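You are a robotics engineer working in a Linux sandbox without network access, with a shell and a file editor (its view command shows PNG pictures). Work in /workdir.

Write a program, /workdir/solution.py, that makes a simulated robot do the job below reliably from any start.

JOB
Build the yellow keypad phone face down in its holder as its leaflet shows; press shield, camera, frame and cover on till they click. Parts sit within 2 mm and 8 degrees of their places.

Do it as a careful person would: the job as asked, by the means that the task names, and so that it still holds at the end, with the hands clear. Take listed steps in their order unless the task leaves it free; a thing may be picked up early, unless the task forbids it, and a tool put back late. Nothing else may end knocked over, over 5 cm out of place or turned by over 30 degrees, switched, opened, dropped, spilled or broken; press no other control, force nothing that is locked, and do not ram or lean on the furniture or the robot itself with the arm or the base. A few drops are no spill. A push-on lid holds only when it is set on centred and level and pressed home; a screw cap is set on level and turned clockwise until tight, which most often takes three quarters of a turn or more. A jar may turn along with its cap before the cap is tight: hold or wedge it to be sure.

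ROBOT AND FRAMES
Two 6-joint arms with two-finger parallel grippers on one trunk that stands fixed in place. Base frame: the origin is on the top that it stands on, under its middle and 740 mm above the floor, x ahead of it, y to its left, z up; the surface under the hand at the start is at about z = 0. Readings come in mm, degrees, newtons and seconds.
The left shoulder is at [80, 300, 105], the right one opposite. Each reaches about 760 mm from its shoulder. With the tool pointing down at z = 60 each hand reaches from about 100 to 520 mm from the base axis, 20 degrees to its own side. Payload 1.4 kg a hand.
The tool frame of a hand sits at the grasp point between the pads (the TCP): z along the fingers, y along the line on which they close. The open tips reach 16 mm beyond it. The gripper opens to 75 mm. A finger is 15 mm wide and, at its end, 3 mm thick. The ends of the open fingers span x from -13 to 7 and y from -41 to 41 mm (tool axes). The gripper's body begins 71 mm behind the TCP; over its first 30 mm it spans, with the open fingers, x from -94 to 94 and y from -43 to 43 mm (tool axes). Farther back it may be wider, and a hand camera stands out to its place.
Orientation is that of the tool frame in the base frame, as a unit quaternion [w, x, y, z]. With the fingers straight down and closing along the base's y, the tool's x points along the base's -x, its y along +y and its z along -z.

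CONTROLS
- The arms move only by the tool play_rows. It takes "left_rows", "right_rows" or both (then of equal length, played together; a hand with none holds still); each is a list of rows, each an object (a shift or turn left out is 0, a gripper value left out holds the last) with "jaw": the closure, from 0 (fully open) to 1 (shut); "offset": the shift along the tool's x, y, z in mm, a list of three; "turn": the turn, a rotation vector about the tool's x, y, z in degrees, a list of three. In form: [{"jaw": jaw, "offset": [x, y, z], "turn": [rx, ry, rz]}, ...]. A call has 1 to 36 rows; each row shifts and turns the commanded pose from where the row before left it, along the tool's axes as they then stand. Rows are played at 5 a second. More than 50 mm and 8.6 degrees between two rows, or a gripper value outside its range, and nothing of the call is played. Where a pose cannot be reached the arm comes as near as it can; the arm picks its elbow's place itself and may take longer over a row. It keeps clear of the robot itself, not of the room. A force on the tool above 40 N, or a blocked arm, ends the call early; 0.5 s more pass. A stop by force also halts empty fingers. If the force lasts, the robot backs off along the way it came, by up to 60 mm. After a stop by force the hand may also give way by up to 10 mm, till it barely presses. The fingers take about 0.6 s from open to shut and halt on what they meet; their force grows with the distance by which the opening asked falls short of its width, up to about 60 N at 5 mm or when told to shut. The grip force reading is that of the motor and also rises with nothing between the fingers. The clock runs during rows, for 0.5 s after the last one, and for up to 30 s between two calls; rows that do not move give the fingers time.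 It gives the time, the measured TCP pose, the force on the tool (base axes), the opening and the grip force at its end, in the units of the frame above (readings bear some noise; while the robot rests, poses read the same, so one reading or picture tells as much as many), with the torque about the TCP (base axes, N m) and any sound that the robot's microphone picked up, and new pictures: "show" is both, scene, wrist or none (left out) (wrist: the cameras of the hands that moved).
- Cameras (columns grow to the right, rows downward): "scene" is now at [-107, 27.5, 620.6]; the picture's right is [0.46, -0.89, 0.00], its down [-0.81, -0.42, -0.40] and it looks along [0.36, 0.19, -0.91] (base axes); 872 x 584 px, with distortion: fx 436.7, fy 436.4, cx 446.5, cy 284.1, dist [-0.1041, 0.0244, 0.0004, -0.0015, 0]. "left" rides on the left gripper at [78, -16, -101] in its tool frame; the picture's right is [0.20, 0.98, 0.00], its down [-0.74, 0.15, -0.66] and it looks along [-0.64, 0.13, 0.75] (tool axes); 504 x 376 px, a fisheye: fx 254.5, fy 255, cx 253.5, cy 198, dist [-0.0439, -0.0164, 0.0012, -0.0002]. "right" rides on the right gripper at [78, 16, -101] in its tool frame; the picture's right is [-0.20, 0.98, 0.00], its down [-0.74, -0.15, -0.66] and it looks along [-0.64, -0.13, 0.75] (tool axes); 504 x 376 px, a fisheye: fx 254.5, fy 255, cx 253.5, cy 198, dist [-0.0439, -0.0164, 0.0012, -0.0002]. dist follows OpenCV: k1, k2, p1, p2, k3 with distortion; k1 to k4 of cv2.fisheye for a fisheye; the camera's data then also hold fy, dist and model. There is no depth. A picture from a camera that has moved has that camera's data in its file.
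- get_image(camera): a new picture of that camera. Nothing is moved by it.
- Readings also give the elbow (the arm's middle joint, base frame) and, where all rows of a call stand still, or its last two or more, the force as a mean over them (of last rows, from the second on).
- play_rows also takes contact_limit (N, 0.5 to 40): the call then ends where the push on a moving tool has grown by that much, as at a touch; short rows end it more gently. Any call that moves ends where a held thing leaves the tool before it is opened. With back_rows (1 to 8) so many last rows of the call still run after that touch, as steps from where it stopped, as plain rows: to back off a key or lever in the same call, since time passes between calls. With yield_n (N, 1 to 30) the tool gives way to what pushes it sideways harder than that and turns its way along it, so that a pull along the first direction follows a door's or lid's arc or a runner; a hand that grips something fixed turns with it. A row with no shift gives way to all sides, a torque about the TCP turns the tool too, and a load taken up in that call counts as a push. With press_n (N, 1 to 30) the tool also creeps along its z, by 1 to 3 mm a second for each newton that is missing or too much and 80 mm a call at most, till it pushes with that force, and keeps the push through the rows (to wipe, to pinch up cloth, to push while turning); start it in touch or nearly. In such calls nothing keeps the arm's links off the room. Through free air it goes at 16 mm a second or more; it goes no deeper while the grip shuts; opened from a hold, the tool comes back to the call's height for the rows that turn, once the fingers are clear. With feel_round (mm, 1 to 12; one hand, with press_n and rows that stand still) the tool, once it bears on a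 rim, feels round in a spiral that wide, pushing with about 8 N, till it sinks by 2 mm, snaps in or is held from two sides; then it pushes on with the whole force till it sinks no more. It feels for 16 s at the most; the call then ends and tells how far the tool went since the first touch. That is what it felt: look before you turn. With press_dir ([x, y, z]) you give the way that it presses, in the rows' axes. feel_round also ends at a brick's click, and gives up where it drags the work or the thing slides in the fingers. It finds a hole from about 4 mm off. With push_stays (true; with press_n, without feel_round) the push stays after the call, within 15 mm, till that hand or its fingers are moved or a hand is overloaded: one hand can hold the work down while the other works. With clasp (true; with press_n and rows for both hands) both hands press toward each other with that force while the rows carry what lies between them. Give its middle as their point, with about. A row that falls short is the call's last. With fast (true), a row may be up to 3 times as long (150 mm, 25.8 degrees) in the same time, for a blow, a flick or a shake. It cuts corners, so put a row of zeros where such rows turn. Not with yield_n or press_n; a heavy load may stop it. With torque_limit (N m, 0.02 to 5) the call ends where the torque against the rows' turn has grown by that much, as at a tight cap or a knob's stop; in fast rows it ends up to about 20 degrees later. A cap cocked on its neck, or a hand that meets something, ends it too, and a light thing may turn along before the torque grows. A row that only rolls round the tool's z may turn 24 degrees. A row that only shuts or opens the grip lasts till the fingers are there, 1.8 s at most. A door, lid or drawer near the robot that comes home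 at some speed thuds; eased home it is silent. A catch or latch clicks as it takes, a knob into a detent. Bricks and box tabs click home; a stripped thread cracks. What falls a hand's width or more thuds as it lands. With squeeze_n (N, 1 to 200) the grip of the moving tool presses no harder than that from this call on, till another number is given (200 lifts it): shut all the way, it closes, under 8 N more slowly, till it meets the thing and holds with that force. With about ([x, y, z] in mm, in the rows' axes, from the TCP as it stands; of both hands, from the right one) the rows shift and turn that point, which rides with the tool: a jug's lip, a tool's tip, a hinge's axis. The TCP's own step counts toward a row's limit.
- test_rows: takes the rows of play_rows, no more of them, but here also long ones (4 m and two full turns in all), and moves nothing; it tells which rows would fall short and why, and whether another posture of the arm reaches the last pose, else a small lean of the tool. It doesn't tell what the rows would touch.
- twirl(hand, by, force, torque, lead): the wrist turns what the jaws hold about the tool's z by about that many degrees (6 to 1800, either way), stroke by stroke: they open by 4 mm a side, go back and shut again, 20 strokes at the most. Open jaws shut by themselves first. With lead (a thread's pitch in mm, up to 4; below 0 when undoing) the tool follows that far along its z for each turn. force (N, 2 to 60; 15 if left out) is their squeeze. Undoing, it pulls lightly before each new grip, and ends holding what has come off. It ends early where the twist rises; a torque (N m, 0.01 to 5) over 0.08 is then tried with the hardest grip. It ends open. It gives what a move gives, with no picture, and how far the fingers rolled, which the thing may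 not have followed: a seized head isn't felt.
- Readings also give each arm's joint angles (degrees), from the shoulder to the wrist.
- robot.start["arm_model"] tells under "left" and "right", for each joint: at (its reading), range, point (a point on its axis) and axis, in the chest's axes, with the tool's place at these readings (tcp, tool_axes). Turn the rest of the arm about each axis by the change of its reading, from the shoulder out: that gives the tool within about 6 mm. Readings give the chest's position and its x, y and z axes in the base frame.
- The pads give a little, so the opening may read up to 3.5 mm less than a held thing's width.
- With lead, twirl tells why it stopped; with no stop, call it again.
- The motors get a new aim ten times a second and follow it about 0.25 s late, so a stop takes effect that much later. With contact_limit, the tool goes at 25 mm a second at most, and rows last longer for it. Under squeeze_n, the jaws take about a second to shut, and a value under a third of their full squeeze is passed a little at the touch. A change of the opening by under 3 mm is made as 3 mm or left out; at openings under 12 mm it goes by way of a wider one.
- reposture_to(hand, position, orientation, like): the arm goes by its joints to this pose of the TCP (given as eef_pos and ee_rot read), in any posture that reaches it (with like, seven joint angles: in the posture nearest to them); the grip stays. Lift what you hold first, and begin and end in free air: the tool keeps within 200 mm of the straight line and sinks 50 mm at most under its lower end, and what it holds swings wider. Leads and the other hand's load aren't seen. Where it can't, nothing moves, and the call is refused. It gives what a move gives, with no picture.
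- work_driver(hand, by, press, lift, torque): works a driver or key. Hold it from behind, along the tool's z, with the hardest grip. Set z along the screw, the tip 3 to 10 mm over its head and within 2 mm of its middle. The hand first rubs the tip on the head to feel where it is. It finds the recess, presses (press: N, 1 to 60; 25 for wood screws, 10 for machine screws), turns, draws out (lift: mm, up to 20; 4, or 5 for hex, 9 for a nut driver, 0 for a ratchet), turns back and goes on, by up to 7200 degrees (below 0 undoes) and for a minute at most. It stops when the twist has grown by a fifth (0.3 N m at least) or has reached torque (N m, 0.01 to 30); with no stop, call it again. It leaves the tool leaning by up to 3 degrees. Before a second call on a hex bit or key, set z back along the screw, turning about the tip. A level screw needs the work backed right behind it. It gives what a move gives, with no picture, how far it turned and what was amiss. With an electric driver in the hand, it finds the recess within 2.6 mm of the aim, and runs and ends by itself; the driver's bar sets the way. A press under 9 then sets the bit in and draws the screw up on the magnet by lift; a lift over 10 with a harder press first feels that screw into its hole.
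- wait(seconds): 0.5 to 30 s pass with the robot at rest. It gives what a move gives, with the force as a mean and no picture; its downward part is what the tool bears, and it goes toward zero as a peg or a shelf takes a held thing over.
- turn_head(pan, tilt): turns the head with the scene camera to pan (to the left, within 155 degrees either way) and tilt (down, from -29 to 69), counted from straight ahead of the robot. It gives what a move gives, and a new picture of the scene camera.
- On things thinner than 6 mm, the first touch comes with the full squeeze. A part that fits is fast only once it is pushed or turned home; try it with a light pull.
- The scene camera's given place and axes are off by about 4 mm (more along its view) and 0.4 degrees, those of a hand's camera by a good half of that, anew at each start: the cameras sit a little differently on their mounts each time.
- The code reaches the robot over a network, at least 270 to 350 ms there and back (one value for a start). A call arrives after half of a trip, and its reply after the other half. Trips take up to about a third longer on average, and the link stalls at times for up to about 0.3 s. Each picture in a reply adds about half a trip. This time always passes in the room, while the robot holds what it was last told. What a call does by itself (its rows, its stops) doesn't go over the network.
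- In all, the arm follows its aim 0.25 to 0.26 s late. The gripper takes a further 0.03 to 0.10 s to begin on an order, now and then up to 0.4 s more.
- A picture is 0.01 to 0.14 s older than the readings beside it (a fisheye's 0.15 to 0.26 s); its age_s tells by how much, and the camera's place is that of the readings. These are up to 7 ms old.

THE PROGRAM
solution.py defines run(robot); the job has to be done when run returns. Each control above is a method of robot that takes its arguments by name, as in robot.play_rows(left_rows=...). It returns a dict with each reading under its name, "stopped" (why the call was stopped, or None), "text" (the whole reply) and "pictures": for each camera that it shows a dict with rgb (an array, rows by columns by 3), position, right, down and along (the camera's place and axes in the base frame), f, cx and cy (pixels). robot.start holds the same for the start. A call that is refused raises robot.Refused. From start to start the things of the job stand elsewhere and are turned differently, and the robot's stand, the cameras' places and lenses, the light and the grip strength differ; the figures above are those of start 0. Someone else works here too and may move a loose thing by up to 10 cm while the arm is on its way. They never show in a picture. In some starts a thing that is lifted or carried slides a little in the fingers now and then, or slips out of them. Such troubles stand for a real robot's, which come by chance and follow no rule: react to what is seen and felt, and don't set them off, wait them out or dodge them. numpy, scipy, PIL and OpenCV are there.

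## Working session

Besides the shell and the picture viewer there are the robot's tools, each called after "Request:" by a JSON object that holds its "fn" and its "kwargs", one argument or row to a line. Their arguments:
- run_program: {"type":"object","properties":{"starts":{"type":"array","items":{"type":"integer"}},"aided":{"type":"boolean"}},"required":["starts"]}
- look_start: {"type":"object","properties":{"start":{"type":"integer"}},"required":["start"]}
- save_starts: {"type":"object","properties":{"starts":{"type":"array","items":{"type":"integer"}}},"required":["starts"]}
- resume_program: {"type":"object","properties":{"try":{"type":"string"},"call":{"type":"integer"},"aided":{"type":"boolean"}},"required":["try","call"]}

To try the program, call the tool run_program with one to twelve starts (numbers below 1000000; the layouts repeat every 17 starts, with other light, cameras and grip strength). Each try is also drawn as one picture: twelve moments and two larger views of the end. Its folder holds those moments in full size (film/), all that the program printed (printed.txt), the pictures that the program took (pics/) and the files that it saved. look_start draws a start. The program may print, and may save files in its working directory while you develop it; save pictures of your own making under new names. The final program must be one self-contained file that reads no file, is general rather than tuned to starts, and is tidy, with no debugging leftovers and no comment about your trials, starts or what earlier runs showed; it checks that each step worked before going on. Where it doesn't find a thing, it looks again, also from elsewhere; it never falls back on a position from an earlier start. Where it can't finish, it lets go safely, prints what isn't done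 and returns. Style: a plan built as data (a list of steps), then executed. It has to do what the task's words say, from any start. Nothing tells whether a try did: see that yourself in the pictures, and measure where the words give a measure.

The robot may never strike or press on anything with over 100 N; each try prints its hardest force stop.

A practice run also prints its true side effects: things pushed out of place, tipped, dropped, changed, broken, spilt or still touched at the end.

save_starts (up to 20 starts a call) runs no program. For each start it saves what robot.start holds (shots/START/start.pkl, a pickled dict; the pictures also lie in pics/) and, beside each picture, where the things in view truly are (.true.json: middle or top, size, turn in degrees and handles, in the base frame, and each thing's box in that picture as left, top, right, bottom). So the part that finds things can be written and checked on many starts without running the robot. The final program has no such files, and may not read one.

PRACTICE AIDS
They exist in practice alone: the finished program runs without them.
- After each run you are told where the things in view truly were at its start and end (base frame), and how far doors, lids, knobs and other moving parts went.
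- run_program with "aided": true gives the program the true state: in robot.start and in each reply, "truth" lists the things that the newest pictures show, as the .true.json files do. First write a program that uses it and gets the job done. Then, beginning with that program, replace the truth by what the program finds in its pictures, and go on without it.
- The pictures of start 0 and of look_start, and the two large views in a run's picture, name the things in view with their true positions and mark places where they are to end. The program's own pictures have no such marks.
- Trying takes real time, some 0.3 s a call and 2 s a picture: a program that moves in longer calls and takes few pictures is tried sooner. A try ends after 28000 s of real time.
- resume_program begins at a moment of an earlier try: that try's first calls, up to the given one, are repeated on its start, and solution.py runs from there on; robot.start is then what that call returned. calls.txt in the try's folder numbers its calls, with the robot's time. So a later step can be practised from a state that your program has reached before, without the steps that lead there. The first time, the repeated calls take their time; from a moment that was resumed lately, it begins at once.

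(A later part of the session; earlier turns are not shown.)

```bash
cd /workdir/dev; cat src/g_hand.py src/h_sight.py src/i_bench.py
```

```text
# ---------------------------------------------------------------- the hands

DRAG = np.array([0.35, 0.65, 0.42, 0.4, 0.5, 0.5])      # friction: how far each joint trails its command
STIFFNESS = np.radians([80, 80, 80, 20, 20, 20])        # N m for a degree
SAG = np.array([0, -0.05, 0.1, 0, 0, 0])
# Errors of an arm's readings: joint offsets, joint gains per 100 degrees, the foot's pose, and what those leave over.
OFFSET, GAIN, FOOT, LOOSE = slice(0, 6), slice(6, 12), slice(12, 18), slice(18, 24)
LOOSE_DOUBT = np.array([0.5, 0.5, 0.45, 0.15, 0.15, 0.12]) ** 2
ARM_DOUBT = np.diag(np.r_[np.array([0.4, 0.4, 0.5, 2.2, 1.8, 2.2] + [0.5] * 6 + [15, 15, 15, 0.2, 0.3, 0.2]) ** 2, LOOSE_DOUBT])
OPEN = 75.0
SHOULDER, FINE_JOINTS = np.eye(6)[1], [1, 3, 4, 5]


class Trouble(Exception):
    """A step did not go as it should."""


class Hand:
    """One arm with its gripper and camera. Goals are true poses, as far as the map knows them."""

    def __init__(self, robot, world, side):
        self.robot, self.world, self.side, self.camera = robot, world, side, side + " camera"
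        self.chain = Chain(robot.start, side)
        self.angles, self.sag, self.drag, self.holding = self.chain.rest, SAG.copy(), DRAG.copy(), None
        self.resume()
        self.slot = world.reserve(side, ARM_DOUBT)
        world.arms[side] = self
        world.state[self.slot][[OFFSET.start + 1, FOOT.start + 4]] = 0.7, -0.9
        world.measure(None, side, self.chain.home, (1.5, 1.5, 2.5, 50, 50, 50))
        mount = inv(self.chain.home) @ Picture(robot.start["pictures"][side], self.camera).read
        world.put(self.camera, side, mount, doubt_of(1.6, 1.6, 2.2, 0.2, 0.2, 0.2))
        world.put(side + " fingers", side, np.eye(4), np.zeros((6, 6)))
        self.note(robot.start)

    def true_pose(self, angles=None):
        """The hand's pose at these readings, and how it depends on the arm's errors."""
        angles = self.angles if angles is None else angles
        errors, travel = self.world.state[self.slot], (angles - self.chain.rest) / 100
        angles = angles + errors[OFFSET] + errors[GAIN] * travel
        foot = pose(self.chain.points[0])
        place = foot @ nudge(errors[FOOT]) @ inv(foot) @ self.chain.hand(angles) @ nudge(errors[LOOSE])
        slope = self.chain.jacobian(angles)
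        return place, np.hstack([slope, slope * travel, adjoint(inv(place) @ foot), np.eye(6)])

    @property
    def place(self):
        return self.true_pose()[0]

    def readings_for(self, goal):
        """The joint readings at which the hand truly has this pose, or None."""
        angles = self.chain.solve(goal)
        for _ in range(3):
            if angles is not None:
                angles = self.chain.solve(goal @ inv(self.true_pose(angles)[0]) @ self.chain.hand(angles), angles)
        return angles

    def reaches(self, *goals):
        return all(self.chain.room(self.readings_for(goal)) > 2.5 for goal in goals)

    def note(self, reply):
        """Takes in the readings; the position, which is given more finely, refines the angles."""
        angles = np.array(reply[self.side + "_joint angles"])[self.chain.joints]
        miss = carry(HAND @ inv(self.chain.hand(angles)), reply[self.side + "_eef_pos"])
        angles = angles + np.linalg.pinv(self.chain.jacobian(angles, inv(HAND))[:3]) @ miss
        share = 0.7 * np.exp(-np.linalg.norm(angles - self.angles) / 60) if (angles != self.angles).any() else 1.0
        self.world.fade(np.arange(len(self.world.state))[self.slot][LOOSE], share, LOOSE_DOUBT)
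        self.reply, self.angles, self.width = reply, angles, reply[self.side + "_width"]

    def resume(self):
        """Takes the command to be where the arm stands."""
        self.aim = self.angles - self.sag
        self.command = self.chain.hand(self.aim) @ inv(HAND)

    def rows(self, aims, pace):
        """Rows that take the command through these joint angles, with the height changing evenly."""
        rows = []
        for aim in aims:
            start, end = self.chain.hand(self.aim), self.chain.hand(aim)
            way = [self.chain.hand(self.aim + share * (aim - self.aim)) for share in np.linspace(0, 1, 5)]
            legs = 4 * np.array([step_of(inv(one) @ other) for one, other in zip(way, way[1:])])
            count = int(max(np.linalg.norm(legs[:, :3], axis=1).max() / 38, np.linalg.norm(legs[:, 3:], axis=1).max() / 7,
                            np.abs(aim - self.aim).max() / 9) / pace) + 1
            for share in np.arange(1, count + 1) / count:
                there = self.chain.hand(self.aim + share * (aim - self.aim))
                there[2, 3] = start[2, 3] + share * (end[2, 3] - start[2, 3])
                step = step_of(inv(self.command) @ there @ inv(HAND))
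                offset, spin = step[:3].round(1), step[3:].round(2)
                rows.append({"offset": offset.tolist(), "turn": spin.tolist()})
                self.command = self.command @ nudge(np.r_[offset, spin])
            self.aim = aim
        return rows

    def play(self, aims, pace=1.0, opening=None, look=False, **options):
        rows = self.rows(aims, pace)
        if opening is not None:
            rows[0]["jaw"] = float(np.clip(1 - opening / OPEN, 0, 1))
        for first in range(0, len(rows), 36):
            show = {"show": "wrist"} if look and first + 36 >= len(rows) else {}
            self.note(self.robot.play_rows(**{self.side + "_rows": rows[first:first + 36]}, **show, **options))
            if self.reply["stopped"] or "out of reach" in self.reply["text"]:
                self.resume()
                raise Trouble(f"the {self.side} arm stopped short: {self.reply['stopped'] or 'out of reach'}")

    def drive(self, angles, by_way_of=(), **options):
        """Takes the joints to these readings: each is led by its friction's lag, then left at ease."""
        way = angles - (by_way_of[-1] if len(by_way_of) else self.angles)
        far, moving = np.abs(way) > 1.0, np.abs(way) > 0.03
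        edge = angles - self.sag + np.sign(way) * self.drag * moving
        lead_in = [edge - way * min(0.5, 2.0 / np.abs(way).max())] if np.abs(way).max() > 2.5 else []
        self.play([stop - self.sag for stop in by_way_of] + lead_in + [edge] * 3 + [angles - self.sag], **options)
        miss = np.clip(self.angles - angles, -0.8, 0.8) * moving
        self.sag = np.clip(self.sag + miss * np.where(far, 0.5, 0.3), -0.8, 0.8)
        self.drag = np.clip(self.drag + np.where(far, 0.3 * (DRAG - self.drag), -0.3 * miss * np.sign(way)), 0.1, 1.0)

    def slopes(self, angles=None):
        """The hand's pose, and how its x, y, z and yaw in the base frame change with each joint."""
        place, slope = self.true_pose(angles)
        return place, np.vstack([place[:3, :3] @ slope[:3, OFFSET], place[2, :3] @ slope[3:, OFFSET]])

    def shoulder(self, rise, angles=None):
        """The change of the readings by which the shoulder alone raises the hand by so much."""
        return SHOULDER * rise / self.slopes(angles)[1][2, 1]

    def over(self, angles, rise):
        """The readings at which the hand stands higher by so much: straight up, or else by the shoulder alone."""
        straight = self.readings_for(raised(self.true_pose(angles)[0], rise))
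        return straight if self.chain.room(straight) > 2.5 else angles + self.shoulder(rise, angles)

    def stance(self, goal):
        angles = self.readings_for(goal)
        if self.chain.room(angles) < 1.0:
            raise Trouble(f"the {self.side} hand cannot get there")
        return angles

    def rise(self, height, **options):
        self.drive(self.angles + self.shoulder(height), **options)

    def sink(self, depth, **options):
        """Lowers the hand gently by so much, to bear with about 3 N on what it meets there."""
        self.play([self.angles - self.sag + self.shoulder(-depth) + SHOULDER * (DRAG + 0.6)] * 4, pace=0.08, **options)

    def trim(self, goal, within, yaw_within, heights=(-np.inf, np.inf)):
        """Nudges shoulder and wrist toward the goal, unless the hand is near enough. Tells whether it was.

        While the hand is within `heights` of the goal, only the place counts where the shoulder would set it down.
        """
        angles = self.angles.copy()
        for _ in range(3):
            place, slope = self.slopes(angles)
            error = np.r_[goal[:3, 3] - place[:3, 3], rotvec(goal[:3, :3] @ place[:3, :3].T)[2]]
            angles[FINE_JOINTS] += np.linalg.solve(slope[:, FINE_JOINTS], error)
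        change = angles - self.angles
        shifts = np.linalg.norm(slope[:2], axis=0) * np.abs(change)
        level = heights[0] <= self.place[2, 3] - goal[2, 3] <= heights[1]
        wanted = np.array([False, not level, False, shifts[3] > within, shifts[4] > within, abs(change[5]) > yaw_within])
        if wanted.any():
            run_up = [] if level else [self.angles + SHOULDER * (min(change[1], 0) - 2.0)] * 2
            self.drive(self.angles + change * wanted, run_up, look=True)
        return not wanted.any()

    def ease(self):
        """The command that takes the strain off the hand and leaves it where it is."""
        return self.angles - self.sag + SHOULDER * 0.3

    def leaning(self, force):
        """The command with which the hand, where it stands, pushes with this force."""
        torques = self.slopes()[1][:3].T @ force * 180 / np.pi / 1000
        return self.angles - self.sag + torques / STIFFNESS + SHOULDER * DRAG

    def grip(self, opening, squeeze=200, look=False):
        """Opens or shuts the fingers and waits for them."""
        rows = [{"jaw": float(np.clip(1 - opening / OPEN, 0, 1))}, {}]
        for _ in range(3):
            self.note(self.robot.play_rows(**{self.side + "_rows": rows}, squeeze_n=squeeze, **{"show": "wrist"} if look else {}))
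            if abs(self.width - opening) < 3 or self.reply[self.side + "_grasp_force"] > min(squeeze, 20) / 2:
                break

    def heard(self, sound):
        return sound in self.reply["text"].lower()

    def picture(self):
        """The picture of the last reply, or else a new one, with the gripper marked as hidden."""
        reply = self.reply if self.side in (self.reply.get("pictures") or {}) else self.robot.get_image(camera=self.side)
        picture = Picture(reply["pictures"][self.side], self.camera)
        hand = self.world.pose(self.side, self.camera)
        picture.hidden |= picture.outline(carry(hand, PALM))
        picture.fingers = np.zeros_like(picture.hidden)
        for side in (-1, 1):
            sections = [np.c_[finger_section(z, self.width, side), np.full(4, z)] for z in FINGER_SECTIONS[:, 0]]
            for pair in zip(sections, sections[1:]):
                picture.fingers |= picture.outline(carry(hand, np.vstack(pair)))
        return picture
# ---------------------------------------------------------------- looking

VIEW_DOUBT = doubt_of(0.12, 0.12, 0.2, 0.12, 0.12, 0.06)     # what no single picture can get better than


def assemble(world, name, without=None):
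    """The prisms of a thing with all that lies on it."""
    prisms = list(LOOKS[name])
    for child in world.children(name):
        if child != without:
            place = world.places[child]
            prisms += moved(assemble(world, child, without), *place[:3, 3], yaw_of(place))
    return prisms


def stack_of(world, name):
    """All that a thing lies in or on, from the bottom up, and the thing itself."""
    return (stack_of(world, world.parents[name]) if world.parents[name] in LOOKS else []) + [name]


def root_of(world, name):
    return stack_of(world, name)[0]


def cover_of(world, picture, name):
    """The pixels that a thing may cover."""
    shape = Shape(assemble(world, name))
    corners = [(x, y, z) for x in (shape.low[0] - 1, shape.high[0] + 1) for y in (shape.low[1] - 1, shape.high[1] + 1)
               for z in (0, shape.high[2])]
    return picture.outline(carry(world.pose(name, picture.camera), corners))


def observe(world, picture, name, hidden, without=None, least=0.36, slack=None, over=None):
    """Aligns a thing's model with a picture and, if they match, tells the map. Returns the fit.

    With `slack`, a thing that is not where the map expects it is taken to have moved by about so much.
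    `over` names what is behind a held thing.
    """
    shape = Shape(assemble(world, name, without))
    guess, slope = world.between(picture.camera, name)
    doubt = slope @ world.cov @ slope.T + VIEW_DOUBT
    eye = inv(guess)[:3, 3]
    low, high = np.maximum(shape.low, eye - 1.7 * eye[2]), np.minimum(shape.high, eye + 1.7 * eye[2])
    if eye[2] < 20 or (high - low)[:2].min() < 4:
        return Fit(guess, np.zeros((6, 6)), 0.0, 0.0)
    pixel = np.linalg.norm(eye - np.clip(eye * (1, 1, 0), low + (high - low) / 4, high - (high - low) / 4)) / picture.focal[0]
    cell = max(0.7 * pixel, np.sqrt(np.prod((high - low)[:2]) / 60000))
    if without:
        hidden = hidden | cover_of(world, picture, without)
    root = over or root_of(world, name)
    backdrop = None if root == name else (Shape(assemble(world, root, name)), world.pose(root, picture.camera))
    start, reach = guess, 3 * np.sqrt(doubt[0, 0] + doubt[1, 1] + doubt[2, 2] / 2)
    if reach > 9 * cell:
        turns = 2 * np.sqrt(doubt[5, 5]) * np.linspace(-1, 1, 5) if doubt[5, 5] > 2 else [0]
        for _, start in search(picture, shape, guess, reach, turns, max(2 * cell, reach / 30), hidden):
            pass
    if reach > 4 * cell:
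        start = fit(picture, shape, guess, doubt, 2 * cell, start, hidden, (low, high), backdrop, 6).place
    found = fit(picture, shape, guess, doubt, cell, start, hidden, (low, high), backdrop)
    step = step_of(inv(guess) @ found.place)
    found.surprise = np.sqrt(step @ np.linalg.solve(doubt, step))
    if slack is not None and found.seen > 0.15 and (found.match < least or found.surprise > 4.5):
        world.loosen(name, slack)
        return observe(world, picture, name, hidden, without, least, over=over)
    found.taken = found.match > least and found.seen > 0.15 and found.surprise < 7
    if found.taken:
        world.learn(slope, doubt, step, found.information)
    return found


def observe_fingers(world, hand):
    """Learns how the hand's camera sits on its mount from the look of the empty fingers."""
    picture, shape = hand.picture(), Shape(fingers_look(hand.width), FINGER_SECTIONS[0, 0])
    guess, slope = world.between(hand.camera, hand.side + " fingers")
    doubt = slope @ world.cov @ slope.T + doubt_of(0.15, 0.1, 0.25, 0.02, 0.02, 0.02)
    window = ((-10, -hand.width / 2 - 12), (42, hand.width / 2 + 12))
    found = fit(picture, shape, guess, doubt, 1.2, window=window)
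    found = fit(picture, shape, guess, doubt, 0.5, found.place, window=window)
    if found.match > 0.8:
        world.learn(slope, doubt, step_of(inv(guess) @ found.place), found.information)
    return found
# ---------------------------------------------------------------- moving and looking

CLEAR = 56.0            # height at which the finger ends travel over the work
SLID = doubt_of(1.5, 0.02, 1.0, 0.05, 3, 0.05)      # in the hand's frame
SHIFTED = doubt_of(1.5, 1.5, 1.0, 3, 3, 3)


class Bench:
    """The two hands and the map, with the moves and looks that all steps share."""

    def __init__(self, robot):
        self.robot, self.world = robot, Map()
        self.hands = [Hand(robot, self.world, side) for side in ("left", "right")]
        self.active = None

    def park(self, hand):
        way = 1 if hand.side == "left" else -1
        up = hand.over(hand.angles, max(0.0, 90 - hand.place[2, 3]))
        hand.drive(hand.stance(hand_pose((260, 460 * way, 150), 40 * way, 25)), [up])
        if self.active is hand:
            self.active = None

    def travel(self, hand, goal, rise, **options):
        """Up, across and down to some height over a pose, with the other hand out of the way."""
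        if self.active not in (None, hand):
            self.park(self.active)
        self.active, there, height = hand, hand.stance(goal), hand.place[2, 3]
        cruise = np.clip(height, CLEAR, 120)
        stops = [hand.over(hand.angles, max(0.0, CLEAR - height)), hand.over(there, max(rise, cruise - goal[2, 3]))]
        near = np.linalg.norm((goal - hand.place)[:2, 3]) < 70 and height > goal[2, 3] + 12
        hand.drive(hand.over(there, rise), [] if near else stops, look=True, **options)

    def look(self, hand, *names, slack=None):
        """Looks with a hand's camera at things and at what they lie on. Tells whether all of them were seen."""
        world, picture = self.world, hand.picture()
        hidden, seen = grow(picture.fingers, 2).astype(np.uint8), []
        if hand.holding:
            hidden |= cover_of(world, picture, hand.holding)
        lying = [name for name in names if name != hand.holding]
        stack = stack_of(world, lying[0]) if lying else [None]
        for lower, upper in zip(stack, stack[1:]):
            observe(world, picture, lower, hidden, without=upper if len(lying) == 1 and stack[0] == "holder" else None)
        seen += [observe(world, picture, name, hidden, slack=slack) for name in lying]
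        if hand.holding in names:
            turned = adjoint(world.pose(hand.side, hand.holding))
            seen.append(observe(world, picture, hand.holding, grow(picture.fingers, 1).astype(np.uint8),
                                slack=turned @ SLID @ turned.T, over=stack[0]))
        return all(found.taken or found.seen < 0.15 for found in seen) and any(found.taken for found in seen)

    def fingertip(self, name, spot, hands=None):
        """The hand that best reaches a spot on a thing with its shut fingers, and its pose in the thing's frame."""
        point, options = carry(self.world.pose(name), spot), []
        for hand, pitch in itertools.product(hands or self.hands, range(0, 31, 5)):
            spoke = point[:2] - hand.chain.points[0, :2]
            goal = hand_pose(point, np.degrees(np.arctan2(spoke[1], spoke[0])), pitch) @ pose((6.4 if pitch else 1, 0, 0))
            if hand.reaches(goal):
                options.append((pitch + 4 * (hand is not self.active) + 0.01 * np.linalg.norm(spoke), hand, goal))
        if not options:
            raise Trouble(f"no hand reaches the {name}")
        _, hand, goal = min(options, key=lambda option: option[0])
        return hand, inv(self.world.pose(name)) @ goal

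    def touch(self, hand, name, stand):
        """Sets the shut fingers gently on a thing, with the hand in this pose of the thing's frame."""
        def goal():
            return self.world.pose(name) @ stand

        self.travel(hand, goal(), 24, opening=0, squeeze_n=10)
        if not self.look(hand, name):
            raise Trouble(f"the {name} is not to be seen")
        hand.drive(hand.stance(goal()) + hand.shoulder(5), look=True)
        for _ in range(3):
            self.look(hand, name)
            if hand.trim(goal(), 0.8, 10):
                break
        hand.sink(hand.place[2, 3] - goal()[2, 3] + 1, look=True)
        self.look(hand, name)
        say('  touch', name, err(hand, goal()), hand.reply[hand.side + '_contact_force'])
        return hand.place[2, 3] - goal()[2, 3]
```

```bash
cd /workdir/dev; cat src/j_find.py src/j_parts.py x_dev.py x_setup.py x_one.py
```

```text
# ---------------------------------------------------------------- finding a part that may lie anywhere

HIGH, LOW = 110.0, 48.0     # heights of the finger ends from which the hands look for things
LEANS = [turn((np.cos(angle), np.sin(angle), 0), 22) for angle in np.radians(np.arange(0, 360, 60))]


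@dataclass
class Lead:
    match: float
    posture: str            # the part's name, or that of its look on its side
    place: np.ndarray


def radius_of(name):
    return np.hypot(*PARTS[name].size[:2]) / 2


def loose_doubt(name):
    tilt = 8 if radius_of(name) > 12 else 3
    return doubt_of(4, 4, 6, tilt, tilt, 10)


def fixture_at(world, place, margin):
    """The holder or rack that a pose lies on or close by, or None."""
    gaps = {name: (np.abs((inv(world.pose(name)) @ place)[:2, 3]) - LOOKS[name][0][0].max(0)).max() for name in FIXTURES}
    name = min(gaps, key=gaps.get)
    return name if gaps[name] < margin else None


def sightings(world, picture, name, planes, reach, count):
    """Leads to where a picture shows a part, in or near some planes and within reach of their origins."""
    camera, hidden, leads = world.pose(picture.camera), grow(picture.fingers, 2).astype(np.uint8), []
    backdrops = {fixture: (Shape(assemble(world, fixture)), world.pose(fixture, picture.camera)) for fixture in FIXTURES}
    for posture, plane in itertools.product([name] + [ON_SIDE[name]] * (name in ON_SIDE) if name in ON_SIDE else [name], planes):
        shape, radius = Shape(LOOKS[posture]), radius_of(posture)
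        pixel = np.linalg.norm((camera - plane)[:3, 3]) / picture.focal[0]
        cell = max(0.8 * pixel, radius / 16)
        yaws = np.arange(0, PARTS[posture].same, min(30, np.degrees(3 * cell / radius)))
        for _, thing in search(picture, shape, inv(camera) @ plane, reach, yaws, cell, hidden, count):
            backdrop = backdrops.get(fixture_at(world, camera @ thing, radius + 5))
            found = fit(picture, shape, thing, loose_doubt(posture), 1.5 * cell, None, hidden, None, backdrop, 6)
            found = fit(picture, shape, thing, loose_doubt(posture), max(0.7 * pixel, radius / 50), found.place, hidden, None, backdrop, 6)
            leads.append(Lead(found.match * min(1.0, found.seen / 0.7), posture, camera @ found.place))
    return sorted(leads, key=lambda lead: -lead.match)
# ---------------------------------------------------------------- handling parts


@dataclass
class Grasp:
    hand: Hand
    hold: np.ndarray    # the hand's pose in the part's frame
    axis: int           # the part's axis along which the fingers close
    spin: float         # how far the part is turned in the place that it goes to
    cost: float


def hold_for(part, axis, yaw, pitch):
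    """The hand's pose in a part's frame, with the pads' touching patch in the middle of its sides."""
    tips, lean = np.mean(part.tips), np.radians(pitch)
    patch = min(5.5, 0.5 * min(part.size[2] - tips, 3.0) / max(np.tan(lean), 1e-3))
    return hand_pose((0, 0, tips + patch * np.sin(lean)), yaw - 90 * axis, pitch) @ pose((6.4 - patch, 0, 0))


def choose_grasp(bench, name, source, target, spins):
    """The best grasp with which one hand takes a part from one pose to another, or None."""
    part, options = PARTS[name], []
    for rank, (axis, _) in enumerate(part.grips):
        axis = "xy".index(axis)
        for pitch, yaw, spin, hand in itertools.product(range(0, 36, 5), (90, 270), spins, bench.hands):
            hold = hold_for(part, axis, yaw, pitch)
            ends = source @ hold, target @ flat(0, 0, 0, spin) @ hold
            spokes = [end[:2, 3] - hand.chain.points[0, :2] for end in ends]
            rolls = [abs(wrap(yaw_of(end) - np.degrees(np.arctan2(y, x)))) for end, (x, y) in zip(ends, spokes)]
            if max(rolls) < 125:
                cost = pitch + 8 * rank + 0.03 * max(rolls) + 0.02 * np.linalg.norm(spokes, axis=1).max()
                options.append((Grasp(hand, hold, axis, spin, cost), ends))
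    for grasp, ends in sorted(options, key=lambda option: option[0].cost):
        if grasp.hand.reaches(*ends):
            return grasp
    return None


def pick(bench, name, grasp):
    """Takes a part by its sides and lifts it."""
    world, hand, part = bench.world, grasp.hand, PARTS[name]
    width, window = part.size[grasp.axis], (part.tips[1] - part.tips[0]) / 2
    opening = min(width + 6, part.room) if world.parents[name] == part.host else width + 12

    def goal():
        return world.pose(name) @ grasp.hold

    bench.travel(hand, goal(), 28, opening=opening)
    if not bench.look(hand, name, slack=doubt_of(4, 4, 0.3, 0.3, 0.3, 5)):
        world.forget(name)
        raise Trouble(f"the {name} is not where it was")
    hand.drive(hand.stance(goal()) + hand.shoulder(9), look=True)
    for _ in range(4):
        bench.look(hand, name)
        if hand.trim(goal(), (opening - width) / 8, 2.0):
            break
    for attempt in range(10):
        slack = window + 0.06 * max(attempt - 3, 0)
        if hand.trim(goal(), 0.8, 1.0, (-slack, slack)):
            break
        if not bench.look(hand, name) or tilt_of(inv(goal()) @ hand.place) > 6:
            raise Trouble(f"the fingers do not get round the {name}")
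    say('  pick err', err(hand, goal()), attempt)
    hand.grip(0, part.squeeze)
    if not width - 3.5 < hand.width < width + 1.5:
        raise Trouble(f"the fingers did not close on the {name}")
    order = [0, 1, 2, 3, 4, 5] if grasp.axis else [1, 0, 2, 4, 3, 5]
    world.hand_to(name, hand.side)
    world.loosen(name, doubt_of(*np.array([0.3, 3, 0.2, 3, 0.7, 5])[order]))
    world.measure(hand.side, name, inv(grasp.hold), np.array([99, 0.1, 99, 0.3, 99, 0.3])[order])
    hand.holding = name
    hand.drive(hand.over(hand.angles, 25), [hand.angles + hand.shoulder(8)], look=True)
    if not bench.look(hand, name) or hand.width < width - 3.5:
        raise Trouble(f"the {name} did not come up with the fingers")
    say('  in hand', step_of(inv(grasp.hold) @ world.pose(hand.side, name)), hand.width)


def insert(bench, name, grasp):
    """Lines a held part up over its seat by sight, sets it down there and lets go."""
    world, hand, part = bench.world, grasp.hand, PARTS[name]
    seat, half = flat(*part.seat, grasp.spin), max(part.size[:2]) / 2

    def goal(rise=0.0):
        return raised(world.pose(part.host) @ seat @ world.pose(hand.side, name), rise)

    bench.travel(hand, goal(), 22)
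    if not bench.look(hand, part.host, name, slack=SHIFTED):
        raise Trouble(f"the {name} and the {part.host} are not both to be seen")
    say('  in hand', step_of(inv(grasp.hold) @ world.pose(hand.side, name)), hand.width)
    hand.drive(hand.stance(goal(part.depth)) + hand.shoulder(9), look=True)
    bench.look(hand, part.host, name)
    hand.drive(hand.stance(goal(part.depth)) + hand.shoulder(3.5), look=True)
    for jitter in ((0, 0), (0, 0), (0.5, 0), (-0.5, 0), (0, 0)):
        for attempt in range(8):
            bench.look(hand, part.host)
            within = part.play * (0.45 + 0.04 * attempt)
            if hand.trim(pose((*jitter, 0)) @ pose(WRONG(name)) @ goal(part.depth), within, np.degrees(within / half)):
                break
        say('  lined', step_of(inv(seat) @ world.pose(name, part.host)), attempt)
        hand.sink(hand.place[2, 3] - goal()[2, 3], look=True)
        bench.look(hand, part.host, name)
        lie = inv(seat) @ world.pose(name, part.host)
        ray = lie[:3, 3] - (inv(seat) @ world.pose(hand.camera, part.host))[:3, 3]
        offset = lie[:2, 3] + ray[:2] / ray[2] * (np.clip(lie[2, 3], 0, part.depth) - lie[2, 3])
        say('  down ', step_of(lie), offset, hand.reply[hand.side + '_contact_force'], sounds(hand.reply), true(name))
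        if np.abs(offset).max() < part.play + 0.15 and lie[2, 3] < max(part.depth, 0.6 - min(part.tips)) or any(WRONG(name)):
            break
        hand.drive(hand.stance(goal(part.depth)) + hand.shoulder(3.5), [hand.angles + hand.shoulder(8)], look=True)
    hand.play([hand.ease()] * 2)
    release(bench, hand, part.host, min(max(12.2, part.size[grasp.axis] + 4.5), part.room))
    world.put(name, part.host, seat, np.zeros((6, 6)))


def release(bench, hand, support, opening):
    """Lets go of the held part and draws the fingers up clear of it."""
    hand.grip(opening)
    say('  open', hand.width, sounds(hand.reply))
    bench.world.hand_to(hand.holding, support)
    hand.holding = None
    hand.rise(16, pace=0.2)


def inspect(bench, hand, names):
    """Looks at parts in the phone from both sides, and returns those that do not lie flat in their seats."""
    world = bench.world
    for name in names:
        part = PARTS[name]
        tilt = np.degrees(1.2 / np.array(part.size[1::-1]))
        seat = flat(*part.seat, np.round(yaw_of(world.places[name]) / part.same) * part.same)
        world.put(name, part.host, seat, doubt_of(1, 1, 1, *tilt, 2 * tilt.min()))
    world.loosen("shell", doubt_of(0.4, 0.4, 0, 0, 0, 0.3))
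    middle = hand.over(hand.angles, max(0.0, 52 - hand.place[2, 3]))
    swing = np.eye(6)[0] * 45 / np.linalg.norm(hand.slopes(middle)[1][:2, 0])
    views = 0
    for side in (0, 1, -1):
        hand.drive(middle + side * swing, opening=OPEN, look=True)
        views += bench.look(hand, *names, slack=SHIFTED)
    bad = []
    for name in names:
        part, place = PARTS[name], world.places[name]
        lie = step_of(inv(flat(*part.seat, np.round(yaw_of(place) / part.same) * part.same)) @ place)
        say('RESULT', name, lie, views, true(name))
        if views < 2 or lie[2] > 0.9 or np.abs(lie[:2]).max() > part.play + 0.6:
            bad.append(name)
    return bad


def press(bench, name, spot):
    """Presses on a spot of a part with the shut fingers, harder and harder. Tells whether it clicked."""
    hand, stand = bench.fingertip(name, spot)
    bench.touch(hand, name, stand)
    clicked = hand.heard("snap")
    for force in (8, 14, 20, 26, 32):
        if not clicked:
            hand.play([hand.leaning(np.array([0, 0, -force]))] * 4, pace=0.3)
            clicked = hand.heard("snap")
            say('  press', force, err(hand, bench.world.pose(name) @ stand), hand.reply[hand.side + '_contact_force'], sounds(hand.reply))
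    hand.play([hand.ease()] * 2, pace=0.3)
    hand.rise(16, pace=0.3)
    return clicked
# ---- development harness
import pickle, time, traceback, copy
np.set_printoptions(linewidth=220,suppress=True,precision=2)
NAMES={'shell':'front shell','keypad':'rubber keypad','display':'display module','earpiece':'blue earpiece','board':'circuit board','lamp':'torch lamp','motor':'vibration motor','speaker':'ringer speaker','sim':'sim card','battery':'green battery','shield':'shield can','camera':'square camera','frame':'inner frame','cover':'battery cover'}
LOG=[]; TRUTH={}; LINES=[]
def slim(o):
    d={k:v for k,v in o.items() if k!='pictures'}
    d['pictures']={c:dict(p,rgb=cv2.imencode('.png',np.asarray(p['rgb']))[1].tobytes()) for c,p in (o.get('pictures') or {}).items()}
    return d
def say(*a):
    LINES.append('[%d] '%(len(LOG))+' '.join(('%.2f'%x if isinstance(x,float) else str(x)) for x in a))
class Spy:
    def __init__(s,robot):
        s._r=robot; s.start=robot.start; s.Refused=robot.Refused; LOG.append(('start',{},slim(robot.start))); s._t(robot.start)
    def _t(s,o):
        for t in o.get('truth') or []: TRUTH[t['name']]=t
    def __getattr__(s,n):
        def f(**k):
            o=getattr(s._r,n)(**k); LOG.append((n,k,slim(o))); s._t(o); return o
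        return f
OBS=[]
_observe=observe
def observe(world,picture,name,hidden,without=None,*a,**k):
    g=world.pose(name,picture.camera); snap=(dict(world.parents),dict(world.places)); n0=len(LINES)
    f=_observe(world,picture,name,hidden,without,*a,**k)
    OBS.append(dict(i=len(LOG)-1,camera=picture.camera,name=name,without=without,guess=g,fit=(f.place,f.information,f.match,f.seen),snap=snap,root=world.pose(root_of(world,name),picture.camera),hidden=np.packbits(hidden)))
    say('   see',name,'m',f.match,'v',f.seen,'s',float(getattr(f,'surprise',0)),step_of(inv(g)@f.place))
    return f
def finish():
    open('lines.txt','w').write('\n'.join(LINES)+'\n'); pickle.dump((LOG,OBS),open('log.pkl','wb'))
def tpose(t): return flat(*t['centre'][:2],t['foot_top_z'][0],t['yaw'])
def sounds(o): return [l for l in o['text'].split('\n') if not l.startswith(('left','right','time','chest','head'))]
def err(h,goal): return np.r_[h.place[:3,3]-goal[:3,3],rotvec(h.place[:3,:3]@goal[:3,:3].T)]
def true(name):
    t=TRUTH.get(NAMES[name],{}); return [t.get(k) for k in('centre','foot_top_z','yaw','tilt')]
def run(real):
    robot=Spy(real)
    try: experiment(robot)
    except Exception: print(traceback.format_exc()[-500:]); say(traceback.format_exc())
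    finish()
def setup(robot):
    B=Bench(robot); W=B.world
    for h in B.hands:
        observe_fingers(W,h); B.park(h)
        for w in(45,18): h.grip(w,look=True); say('fingers',observe_fingers(W,h).match,step_of(W.places[h.camera])[:3])
    o=robot.turn_head(pan=0,tilt=62); p=Picture(o['pictures']['scene'],'scene'); W.put('scene',None,p.read,doubt_of(4,4,5,.4,.4,.4))
    for name in('holder','housing rack','small rack'):
        W.put(name,None,flat(340,0,0,-90),doubt_of(10,10,.2,.05,.05,4))
    for n,part in PARTS.items():
        if n not in('display','shield','lamp'): W.put(n,part.rack,flat(*part.slot,RACK_TOP),doubt_of(.4,.4,.1,.2,.2,.7))
    for name in('holder','housing rack','small rack'):
        r=search(p,Shape(assemble(W,name)),W.pose(name,'scene'),420,np.arange(-24,25,4) if name!='holder' else [-4,0,4],3.0,count=2)
        t=W.pose('scene')@r[0][1]; W.put(name,None,flat(*t[:2,3],0,yaw_of(t)),doubt_of(10,10,.2,.05,.05,3)); observe(W,p,name,p.hidden,least=0.35)
    return B,W
BAD={}
def WRONG(name): return BAD.get(name,(0,0,0))
SPOT={'camera':[(0,0,3.9)],'shield':[(0,0,3.6)],'frame':[(0,26,8.9),(0,-44,8.9)],'cover':[(0,0,7),(0,40,7),(0,-40,7)]}
def experiment(robot):
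    B,W=setup(robot); rng=np.random.default_rng(int(abs(W.pose('housing rack')[1,3])*100))
    for h in B.hands:
        for name,spot in(('holder',(0,0,22)),('battery',(0,0,5.3)),('board',(0,10,1.3))):
            try: _,stand=B.fingertip(name,spot,[h])
            except Trouble: continue
            if tilt_of(stand)>12: continue
            e=B.touch(h,name,stand)
            if abs(e)<1.6: W.measure(name,h.side,raised(W.pose(h.side,name),-e),(99,99,.2,99,99,99))
            h.rise(16)
    for name in ORDER:
        part=PARTS[name]; say('=====',name); loose=name in('display','shield','lamp')
        if name not in('shell',) and rng.uniform()<0.0: a=rng.uniform(0,6.28); BAD[name]=(1.3*np.cos(a),1.3*np.sin(a),0); say('wrong',np.array(BAD[name]))
        for attempt in range(2):
            try:
                if name not in W.parents:
                    B.park(B.active) if B.active else 0; robot.turn_head(pan=0,tilt=62)
                    t=TRUTH[NAMES[name]]; W.put(name,None,tpose(t),doubt_of(2,2,.3,.2,.2,2)); loose=True
                g=choose_grasp(B,name,W.pose(name),W.pose(part.host)@pose(part.seat),range(0,360,part.same) if loose else[0])
                if g is None: say('NO GRASP'); W.forget(name); break
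                h=g.hand
                say(h.side,'axis',g.axis,'spin',g.spin,'pitch %.0f'%tilt_of(g.hold),'cost',g.cost)
                pick(B,name,g); insert(B,name,g); BAD.clear()
                inspect(B,h,[name]); break
            except Trouble as e:
                say('TROUBLE',e); h=B.active; h.grip(max(h.width+4,13)); h.rise(25)
                if h.holding: W.forget(h.holding); h.holding=None
        if W.parents.get(name)!=part.host:
            if loose: continue
            break
        for spot in SPOT.get(name,[]):
            ok=press(B,name,spot); say('PRESSED',name,ok)
            if ok and name!='frame': break
        if name in SPOT: inspect(B,B.active,[name])
    B.park(B.active)
ORDER=['shell','earpiece','keypad','display']+list(PARTS)[4:]
```

```bash
cd /workdir/dev; cat rp.py f3.py f4.py f5.py pics.py w.py; ls db ../; ls ../runs 2>/dev/null
```

```text
# replay of the run-008 survey pictures into a map
import os; os.environ['OMP_NUM_THREADS']=os.environ['OPENBLAS_NUM_THREADS']='1'
from w import *
cv2.setNumThreads(1)
def say(*a): pass
import w; w.say=say
def build(s):
    L,st,T=pickle.load(open(f'/workdir/runs/008_start{s}/log.pkl','rb')); B=Bench(Fake(unslim_reply(st))); W=B.world
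    for h in B.hands: observe_fingers(W,h)
    sc=[Picture(unslim(l['o']['pictures']['scene']),'scene') for l in L if l['tag']=='scene']; p=sc[0]
    W.put('scene',None,p.read,doubt_of(4,4,5,.4,.4,.4))
    for name in('holder','housing rack','small rack'): W.put(name,None,flat(340,0,0,-90),doubt_of(10,10,.2,.05,.05,4))
    for n,part in PARTS.items():
        if n not in('display','shield','lamp'): W.put(n,part.rack,flat(*part.slot,RACK_TOP),doubt_of(.4,.4,.1,.2,.2,.7))
    for name in('holder','housing rack','small rack'):
        r=search(p,Shape(assemble(W,name)),W.pose(name,'scene'),420,np.arange(-24,25,4) if name!='holder' else [-4,0,4],3.0,count=2)
        t=W.pose('scene')@r[0][1]; W.put(name,None,flat(*t[:2,3],0,yaw_of(t)),doubt_of(10,10,.2,.05,.05,3)); observe(W,p,name,p.hidden,least=0.35)
    out=[]
    for l in L:
        if 'pictures' not in l['o'] or not l['o']['pictures']: continue
        if l['tag']=='scene':
            p=Picture(unslim(l['o']['pictures']['scene']),'scene'); W.put('scene',None,p.read,doubt_of(4,4,5,.4,.4,.4)); hid=p.hidden; p.fingers=0*hid
        else:
            h=B.hands[l['side']=='right']; h.note(unslim_reply(l['o'])); p=h.picture(); hid=grow(p.fingers,2).astype(np.uint8)
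        if l['tag'] not in('scene','survey','display module','shield can','torch lamp'): continue
        for r in('holder','housing rack','small rack'): observe(W,p,r,hid)
        tr={t['name']:t for t in l['o'].get('truth') or []}
        import copy
        out.append(dict(tag=l['tag'],pic=l['o']['pictures'][l['side']],camera=p.camera,fingers=np.packbits(p.fingers),hidden=np.packbits(p.hidden),cam=W.pose(p.camera),snap=(dict(W.parents),dict(W.places)),truth=tr,hand=None if l['tag']=='scene' else h.place))
    pickle.dump(out,open(f'db/survey{s}.pkl','wb'))
if __name__=='__main__':
    for s in S8: t=time.time(); build(s); print(s,time.time()-t,flush=True)
from f1 import *
def feats(W,p,l):
    cam=W.pose(p.camera); T=inv(cam)@l.place; shape=Shape(LOOKS[l.posture]); r=radius_of(l.posture); pixel=np.linalg.norm(T[:3,3])/p.focal[0]; cell=max(.7*pixel,r/50)
    fx=fixture_at(W,l.place,r+5); eye=inv(T)[:3,3]; m=10*cell+3; sh=Sheet(shape.low-m,shape.high+m,shape.level,cell); hid=grow(p.fingers,2).astype(np.uint8)
    front=sh.paint(shape,eye); back=fx and sh.paint(Shape(assemble(W,fx)),eye,inv(l.place)@W.pose(fx)); image,valid=sh.sample(p,T,hid)
    if back: valid*=~grow(back.heights>shape.high[2]+2+np.abs((inv(W.pose(fx))@l.place)[2,:2])@shape.high[:2],1)
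    model,bare=dress(front,back,image,valid,cell,max(.5,SOFT*pixel/cell))
    return image,valid,front.cover,front.colours,model,bare,max(.5,SOFT*pixel/cell)
def job(s):
    out=[]
    for e in pickle.load(open(f'db/survey{s}.pkl','rb')):
        if e['tag']=='scene': continue
        p=pic_of(e); W=world_of(e)
        for n in('display','shield','lamp'):
            if e['tag'] not in('survey',NAMES[n]): continue
            t=e['truth'].get(NAMES[n]); centre=e['hand'][:2,3]
            for l in sightings(W,p,n,[flat(*centre,2)],125 if e['tag']=='survey' else 70,4):
                ok=bool(t) and np.linalg.norm(l.place[:2,3]-t['centre'][:2])<9+radius_of(n)/5 and (t['tilt']>60)==('side' in l.posture)
                if ok or l.match>0.5: out.append(dict(n=n,s=s,ok=ok,match=l.match,posture=l.posture,place=l.place,tag=e['tag'],f=feats(W,p,l),truth=t))
    return out
if __name__=='__main__':
    with mp.Pool(2) as P: R=sum(P.map(job,S8),[])
    pickle.dump(R,open('db/leads.pkl','wb'))
    ims=[]
    for po in('display','shield','lamp','lamp on its side'):
        for ok in(True,False):
            L=sorted([r for r in R if r['posture']==po and r['ok']==ok],key=lambda r:r['match']*(1 if ok else -1))[:12]
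            for r in L:
                im=np.clip(np.vstack([r['f'][0]*(.5+.5*r['f'][1][...,None]),r['f'][4]]),0,255).astype(np.uint8); im=cv2.resize(im,(120,200),interpolation=cv2.INTER_CUBIC); cv2.putText(im,'%d %.2f'%(r['s'],r['match']),(2,12),0,.45,(255,0,0),1); ims.append(im)
            ims+=[np.zeros((200,120,3),np.uint8)]*(12-len(L))
    save(tile(ims,12))
from w import *
R=pickle.load(open('db/leads.pkl','rb'))
def stats(image,valid,cover,colours,model,bare,soft):
    inside=(cover>.99)*valid*~grow(blur(cover,soft)<.8,0); inside=inside.astype(np.float32)
    nom=spread(colours,(cover>.99).astype(np.float32),soft)
    band=lambda x:(lambda c:(spread(c,inside,.6)-spread(c,inside,3.))*inside[...,None])(x@OPPONENT.T)
    a,b=band(image),band(nom); I=(a*b).sum()/np.sqrt((a*a).sum()*(b*b).sum()+1e-3)
    g=(image*inside[...,None]).sum()/((nom*inside[...,None]).sum()+1e-3); amp=(a*b).sum()/((b*b).sum()*g+1e-3)
    ny,nx=np.gradient(blur(cover,.7)); w=np.hypot(nx,ny); nx,ny=nx/(w+1e-6),ny/(w+1e-6); w=w*w*~grow(valid<.5,1)
    gy,gx=np.gradient(blur(image@OPPONENT.T,.6),axis=(0,1)); across=((gx*nx[...,None]+gy*ny[...,None])**2).sum(-1); tot=(gx*gx+gy*gy).sum(-1)
    o=across/(tot+1.5**2); O=(o*w).sum()/(w.sum()+1e-6)
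    Q=min((o*w*m).sum()/((w*m).sum()+1e-6) if (w*m).sum()>.04*w.sum() else 1 for m in(nx>.7,nx<-.7,ny>.7,ny<-.7))
    mi,mn=(image*inside[...,None]).sum((0,1)),(nom*inside[...,None]).sum((0,1)); hue=np.degrees(np.arccos(min(1,mi@mn/(np.linalg.norm(mi)*np.linalg.norm(mn)+1e-6))))
    return I,amp,O,Q,-hue,I*O,(I+O)/2,(2*I+O+Q)/4
for r in R: r['st']=stats(*r['f'])
for po in('display','shield','lamp','lamp on its side'):
    print(po)
    T=[r for r in R if r['posture']==po and r['ok'] and r['match']>.66]; 
    F=[r for r in R if r['posture']==po and not r['ok'] and not(r['truth'] and np.linalg.norm(r['place'][:2,3]-r['truth']['centre'][:2])<radius_of(r['n'])*1.5+8) and (r['truth'] or r['match']<.8 or 'side' in po)]
    for k,nm in enumerate(['I','amp','O','Q','hue','IO','I+O','all']):
        t=np.sort([r['st'][k] for r in T]); f=np.sort([r['st'][k] for r in F])[::-1]; print('  %4s'%nm,'true',t[:7],'med %.2f'%np.median(t),'false',f[:6],len(f))
    k=3 if 'side' in po else 5; F.sort(key=lambda r:-r['st'][k]); print([(r['s'],r['place'][:2,3].round(),np.array(r['st'][:5])) for r in F[:4]])
from f1 import *
import w
def grain(image,valid,floor=1.5):
    gy,gx=np.gradient(spread(image@OPPONENT.T,valid,.7),axis=(0,1)); xx,yy,xy=(gx*gx).sum(-1),(gy*gy).sum(-1),(gx*gy).sum(-1)
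    return np.dstack([xx-yy,2*xy])*(~grow(valid<.5,1)/(xx+yy+floor**2))[...,None]
def search2(picture, shape, guess, reach, yaws, cell, hidden=None, count=1, mode=0):
    radius = np.hypot(*np.maximum(-shape.low, shape.high)[:2]) + 6 * cell
    field = Sheet(np.full(2, -reach - radius), np.full(2, reach + radius), shape.level, cell)
    image, valid = field.sample(picture, guess, hidden)
    seen = contrast(image, valid); energy = (seen * seen).sum(-1) + 0.35; G=grain(image,valid)
    eye = inv(guess)[:3, 3]; soft = max(0.4, SOFT * np.linalg.norm(eye) / picture.focal[0] / cell); ground = np.median(image[valid > 0], 0)
    found = []
    for yaw in yaws:
        extent = np.minimum(np.abs(carry(flat(0, 0, 0, yaw), shape.points)).max(0) + 5 * cell, radius)
        patch = Sheet(-extent, extent, shape.level, cell); front = patch.paint(shape, eye, flat(0, 0, 0, yaw)); one=np.ones_like(front.cover)
        if mode==0:
            near = grow(front.cover > 0.01, 2).astype(np.float32); drawn = contrast(blur((front.colours + ground * (1 - front.cover[..., None])).astype(np.float32), soft), one) * near[..., None]
        else:
            inside=(front.cover>.99).astype(np.float32); drawn=contrast(spread(front.colours,inside,soft),inside)
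        power = (drawn * drawn).sum(-1)+1e-6
        level = np.maximum(cv2.matchTemplate(energy, power / power.sum(), cv2.TM_CCORR), 0.35)
        scores = cv2.matchTemplate(seen, drawn / power.sum(), cv2.TM_CCORR) / np.sqrt(level)
        if mode>=1 or WO:
            gy,gx=np.gradient(blur(front.cover,.7)); t=np.dstack([gx*gx-gy*gy,2*gx*gy])/(gx*gx+gy*gy).sum()
            scores=(1-WO)*scores+WO*cv2.matchTemplate(G,t.astype(np.float32),cv2.TM_CCORR)
        rows, columns = np.indices(scores.shape)
        x, y = columns * cell + field.origin[0] - patch.origin[0], rows * cell + field.origin[1] - patch.origin[1]
        scores[np.maximum(np.abs(x), np.abs(y)) > reach] = -1
        for _ in range(count):
            best = np.unravel_index(scores.argmax(), scores.shape)
            found.append((float(scores[best]), guess @ flat(x[best], y[best], 0, yaw)))
            scores[np.hypot(x - x[best], y - y[best]) < radius / 2] = -1
    distinct = []
    for score, thing in sorted(found, key=lambda pair: -pair[0]):
        if all(np.linalg.norm(thing[:3, 3] - other[:3, 3]) > radius / 2 for _, other in distinct): distinct.append((score, thing))
    return distinct[:count]
def job(a):
    global WO
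    mode,WO=a; out={}
    for s in S8:
      for e in pickle.load(open(f'db/survey{s}.pkl','rb')):
        if e['tag']!='survey': continue
        p=pic_of(e); hid=grow(p.fingers,2).astype(np.uint8)
        for n in('display','shield','lamp'):
            t=e['truth'].get(NAMES[n])
            if not t: continue
            centre,reach=e['hand'][:2,3],125; d=np.array(t['centre'][:2])-centre
            px=p.project(carry(inv(e['cam']),t['centre'])).round().astype(int)
            if np.abs(d).max()>reach-5 or not(0<=px[0]<p.rgb.shape[1] and 0<=px[1]<p.rgb.shape[0]) or (hid|p.hidden)[px[1],px[0]]: continue
            po=n+' on its side' if t['tilt']>60 else n
            shape=Shape(LOOKS[po]); pixel=np.linalg.norm(e['cam'][:3,3]-(*centre,0))/p.focal[0]; rad=radius_of(po); cell=max(pixel*.8,rad/16)
            r=search2(p,shape,inv(e['cam'])@flat(*centre,2),reach,np.arange(0,PARTS[po].same,min(30,np.degrees(2.5*cell/rad))),cell,hid,20,mode)
            dist=[np.linalg.norm((e['cam']@T)[:2,3]-t['centre'][:2]) for _,T in r]; k=[i for i,x in enumerate(dist) if x<8+rad/4]
            out.setdefault(n,[]).append('%d:%s(%.2f)'%(s,k[0] if k else '--',(r[k[0]][0]-max(x[0] for i,x in enumerate(r) if i not in k)) if k else 0))
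    return 'mode %d w %.1f\n'%a+'\n'.join('   '+n+' '+' '.join(v) for n,v in out.items())
if __name__=='__main__':
    with mp.Pool(2) as P: print('\n'.join(P.map(job,[(0,0),(0,.4),(1,0),(1,.3),(1,.5),(1,.7)])))
import sys
from w import *
def load(run): return pickle.load(open('/workdir/runs/%s/log.pkl'%run,'rb'))
def sheet(run,calls,cols=3,crop=(110,60,400,330),scale=1.5):
    LOG,_=load(run); ims=[]
    for i in calls:
        for c,p in LOG[i][2]['pictures'].items():
            im=unslim(p)['rgb']
            if c!='scene' and crop: im=im[crop[1]:crop[3],crop[0]:crop[2]]
            im=cv2.resize(im,None,fx=scale,fy=scale,interpolation=cv2.INTER_CUBIC); cv2.putText(im,'%d %s'%(i,c),(5,18),0,0.6,(255,0,0),2); ims.append(im)
    save(tile(ims,cols))
def obs(run,name):
    LOG,OBS=load(run); out=[]
    for o in OBS:
        if o['name']==name and o['camera']!='scene' and o['camera'].split()[0] in LOG[o['i']][2]['pictures']:
            p=Picture(unslim(LOG[o['i']][2]['pictures'][o['camera'].split()[0]]),o['camera'])
            o['p']=p; o['hid']=np.unpackbits(o['hidden'])[:p.hidden.size].reshape(p.hidden.shape); o['run']=run; out.append(o)
    return out
# loads the final-style sources for offline work
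import glob, pickle, time, json, os
for f in sorted(glob.glob('/workdir/dev/src/*.py')): exec(compile(open(f).read(),f,'exec'))
from cam import tile, save
np.set_printoptions(linewidth=200,suppress=True,precision=2)
def unslim(p): return dict(p,rgb=cv2.imdecode(np.frombuffer(p['rgb'],np.uint8),1)) if isinstance(p['rgb'],bytes) else p
def unslim_reply(o): return dict(o,pictures={c:unslim(p) for c,p in (o.get('pictures') or {}).items()})
def tpose(t): return flat(*t['centre'][:2],t['foot_top_z'][0],t['yaw'])
S8=[0,1,2,3,4,5,6,8,10,12,13,14]
NAMES={'shell':'front shell','keypad':'rubber keypad','display':'display module','earpiece':'blue earpiece','board':'circuit board','lamp':'torch lamp','motor':'vibration motor','speaker':'ringer speaker','sim':'sim card','battery':'green battery','shield':'shield can','camera':'square camera','frame':'inner frame','cover':'battery cover'}
def show(p,shape,T,cell=0.5,window=None,hidden=None):
    lo,hi=window or (shape.low-8,shape.high+8)
    sh=Sheet(np.array(lo),np.array(hi),shape.level,cell); im,val=sh.sample(p,T,hidden); c,cv=sh.paint(shape,inv(T)[:3,3])
    return np.hstack([(im*(0.4+0.8*val[...,None]))[::-1],dress(c,cv,im,val,0.45/cell)[::-1]*1.2])
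class Fake:
    def __init__(s,start): s.start=start
../:
__pycache__
dev
pics
runs
shots
solution.py
start0
tmp

db:
battery.pkl
board.pkl
camera.pkl
cover.pkl
display.pkl
earpiece.pkl
frame.pkl
holder.pkl
housing rack.pkl
keypad.pkl
lamp.pkl
leads.pkl
motor.pkl
shell.pkl
shield.pkl
sim.pkl
small rack.pkl
speaker.pkl
survey0.pkl
survey1.pkl
survey10.pkl
survey12.pkl
survey13.pkl
survey14.pkl
survey2.pkl
survey3.pkl
survey4.pkl
survey5.pkl
survey6.pkl
survey8.pkl
002_start1
003_start1
004_start10
005_start13
006_start7
007_start0
007_start1
007_start3
008_start0
008_start1
008_start10
008_start12
008_start13
008_start14
008_start2
008_start3
008_start4
008_start5
008_start6
008_start8
009_start0
010_start0
010_start9
011_start0
011_start3
012_start10
012_start3
012_start9
013_start0
013_start3
013_start7
013_start9
014_start0
014_start3
014_start9
015_start13
015_start3
015_start7
015_start9
016_start0
016_start13
016_start3
016_start7
016_start9
017_start0
017_start11
017_start12
017_start3
017_start7
017_start9
018_start0
018_start1
018_start3
```

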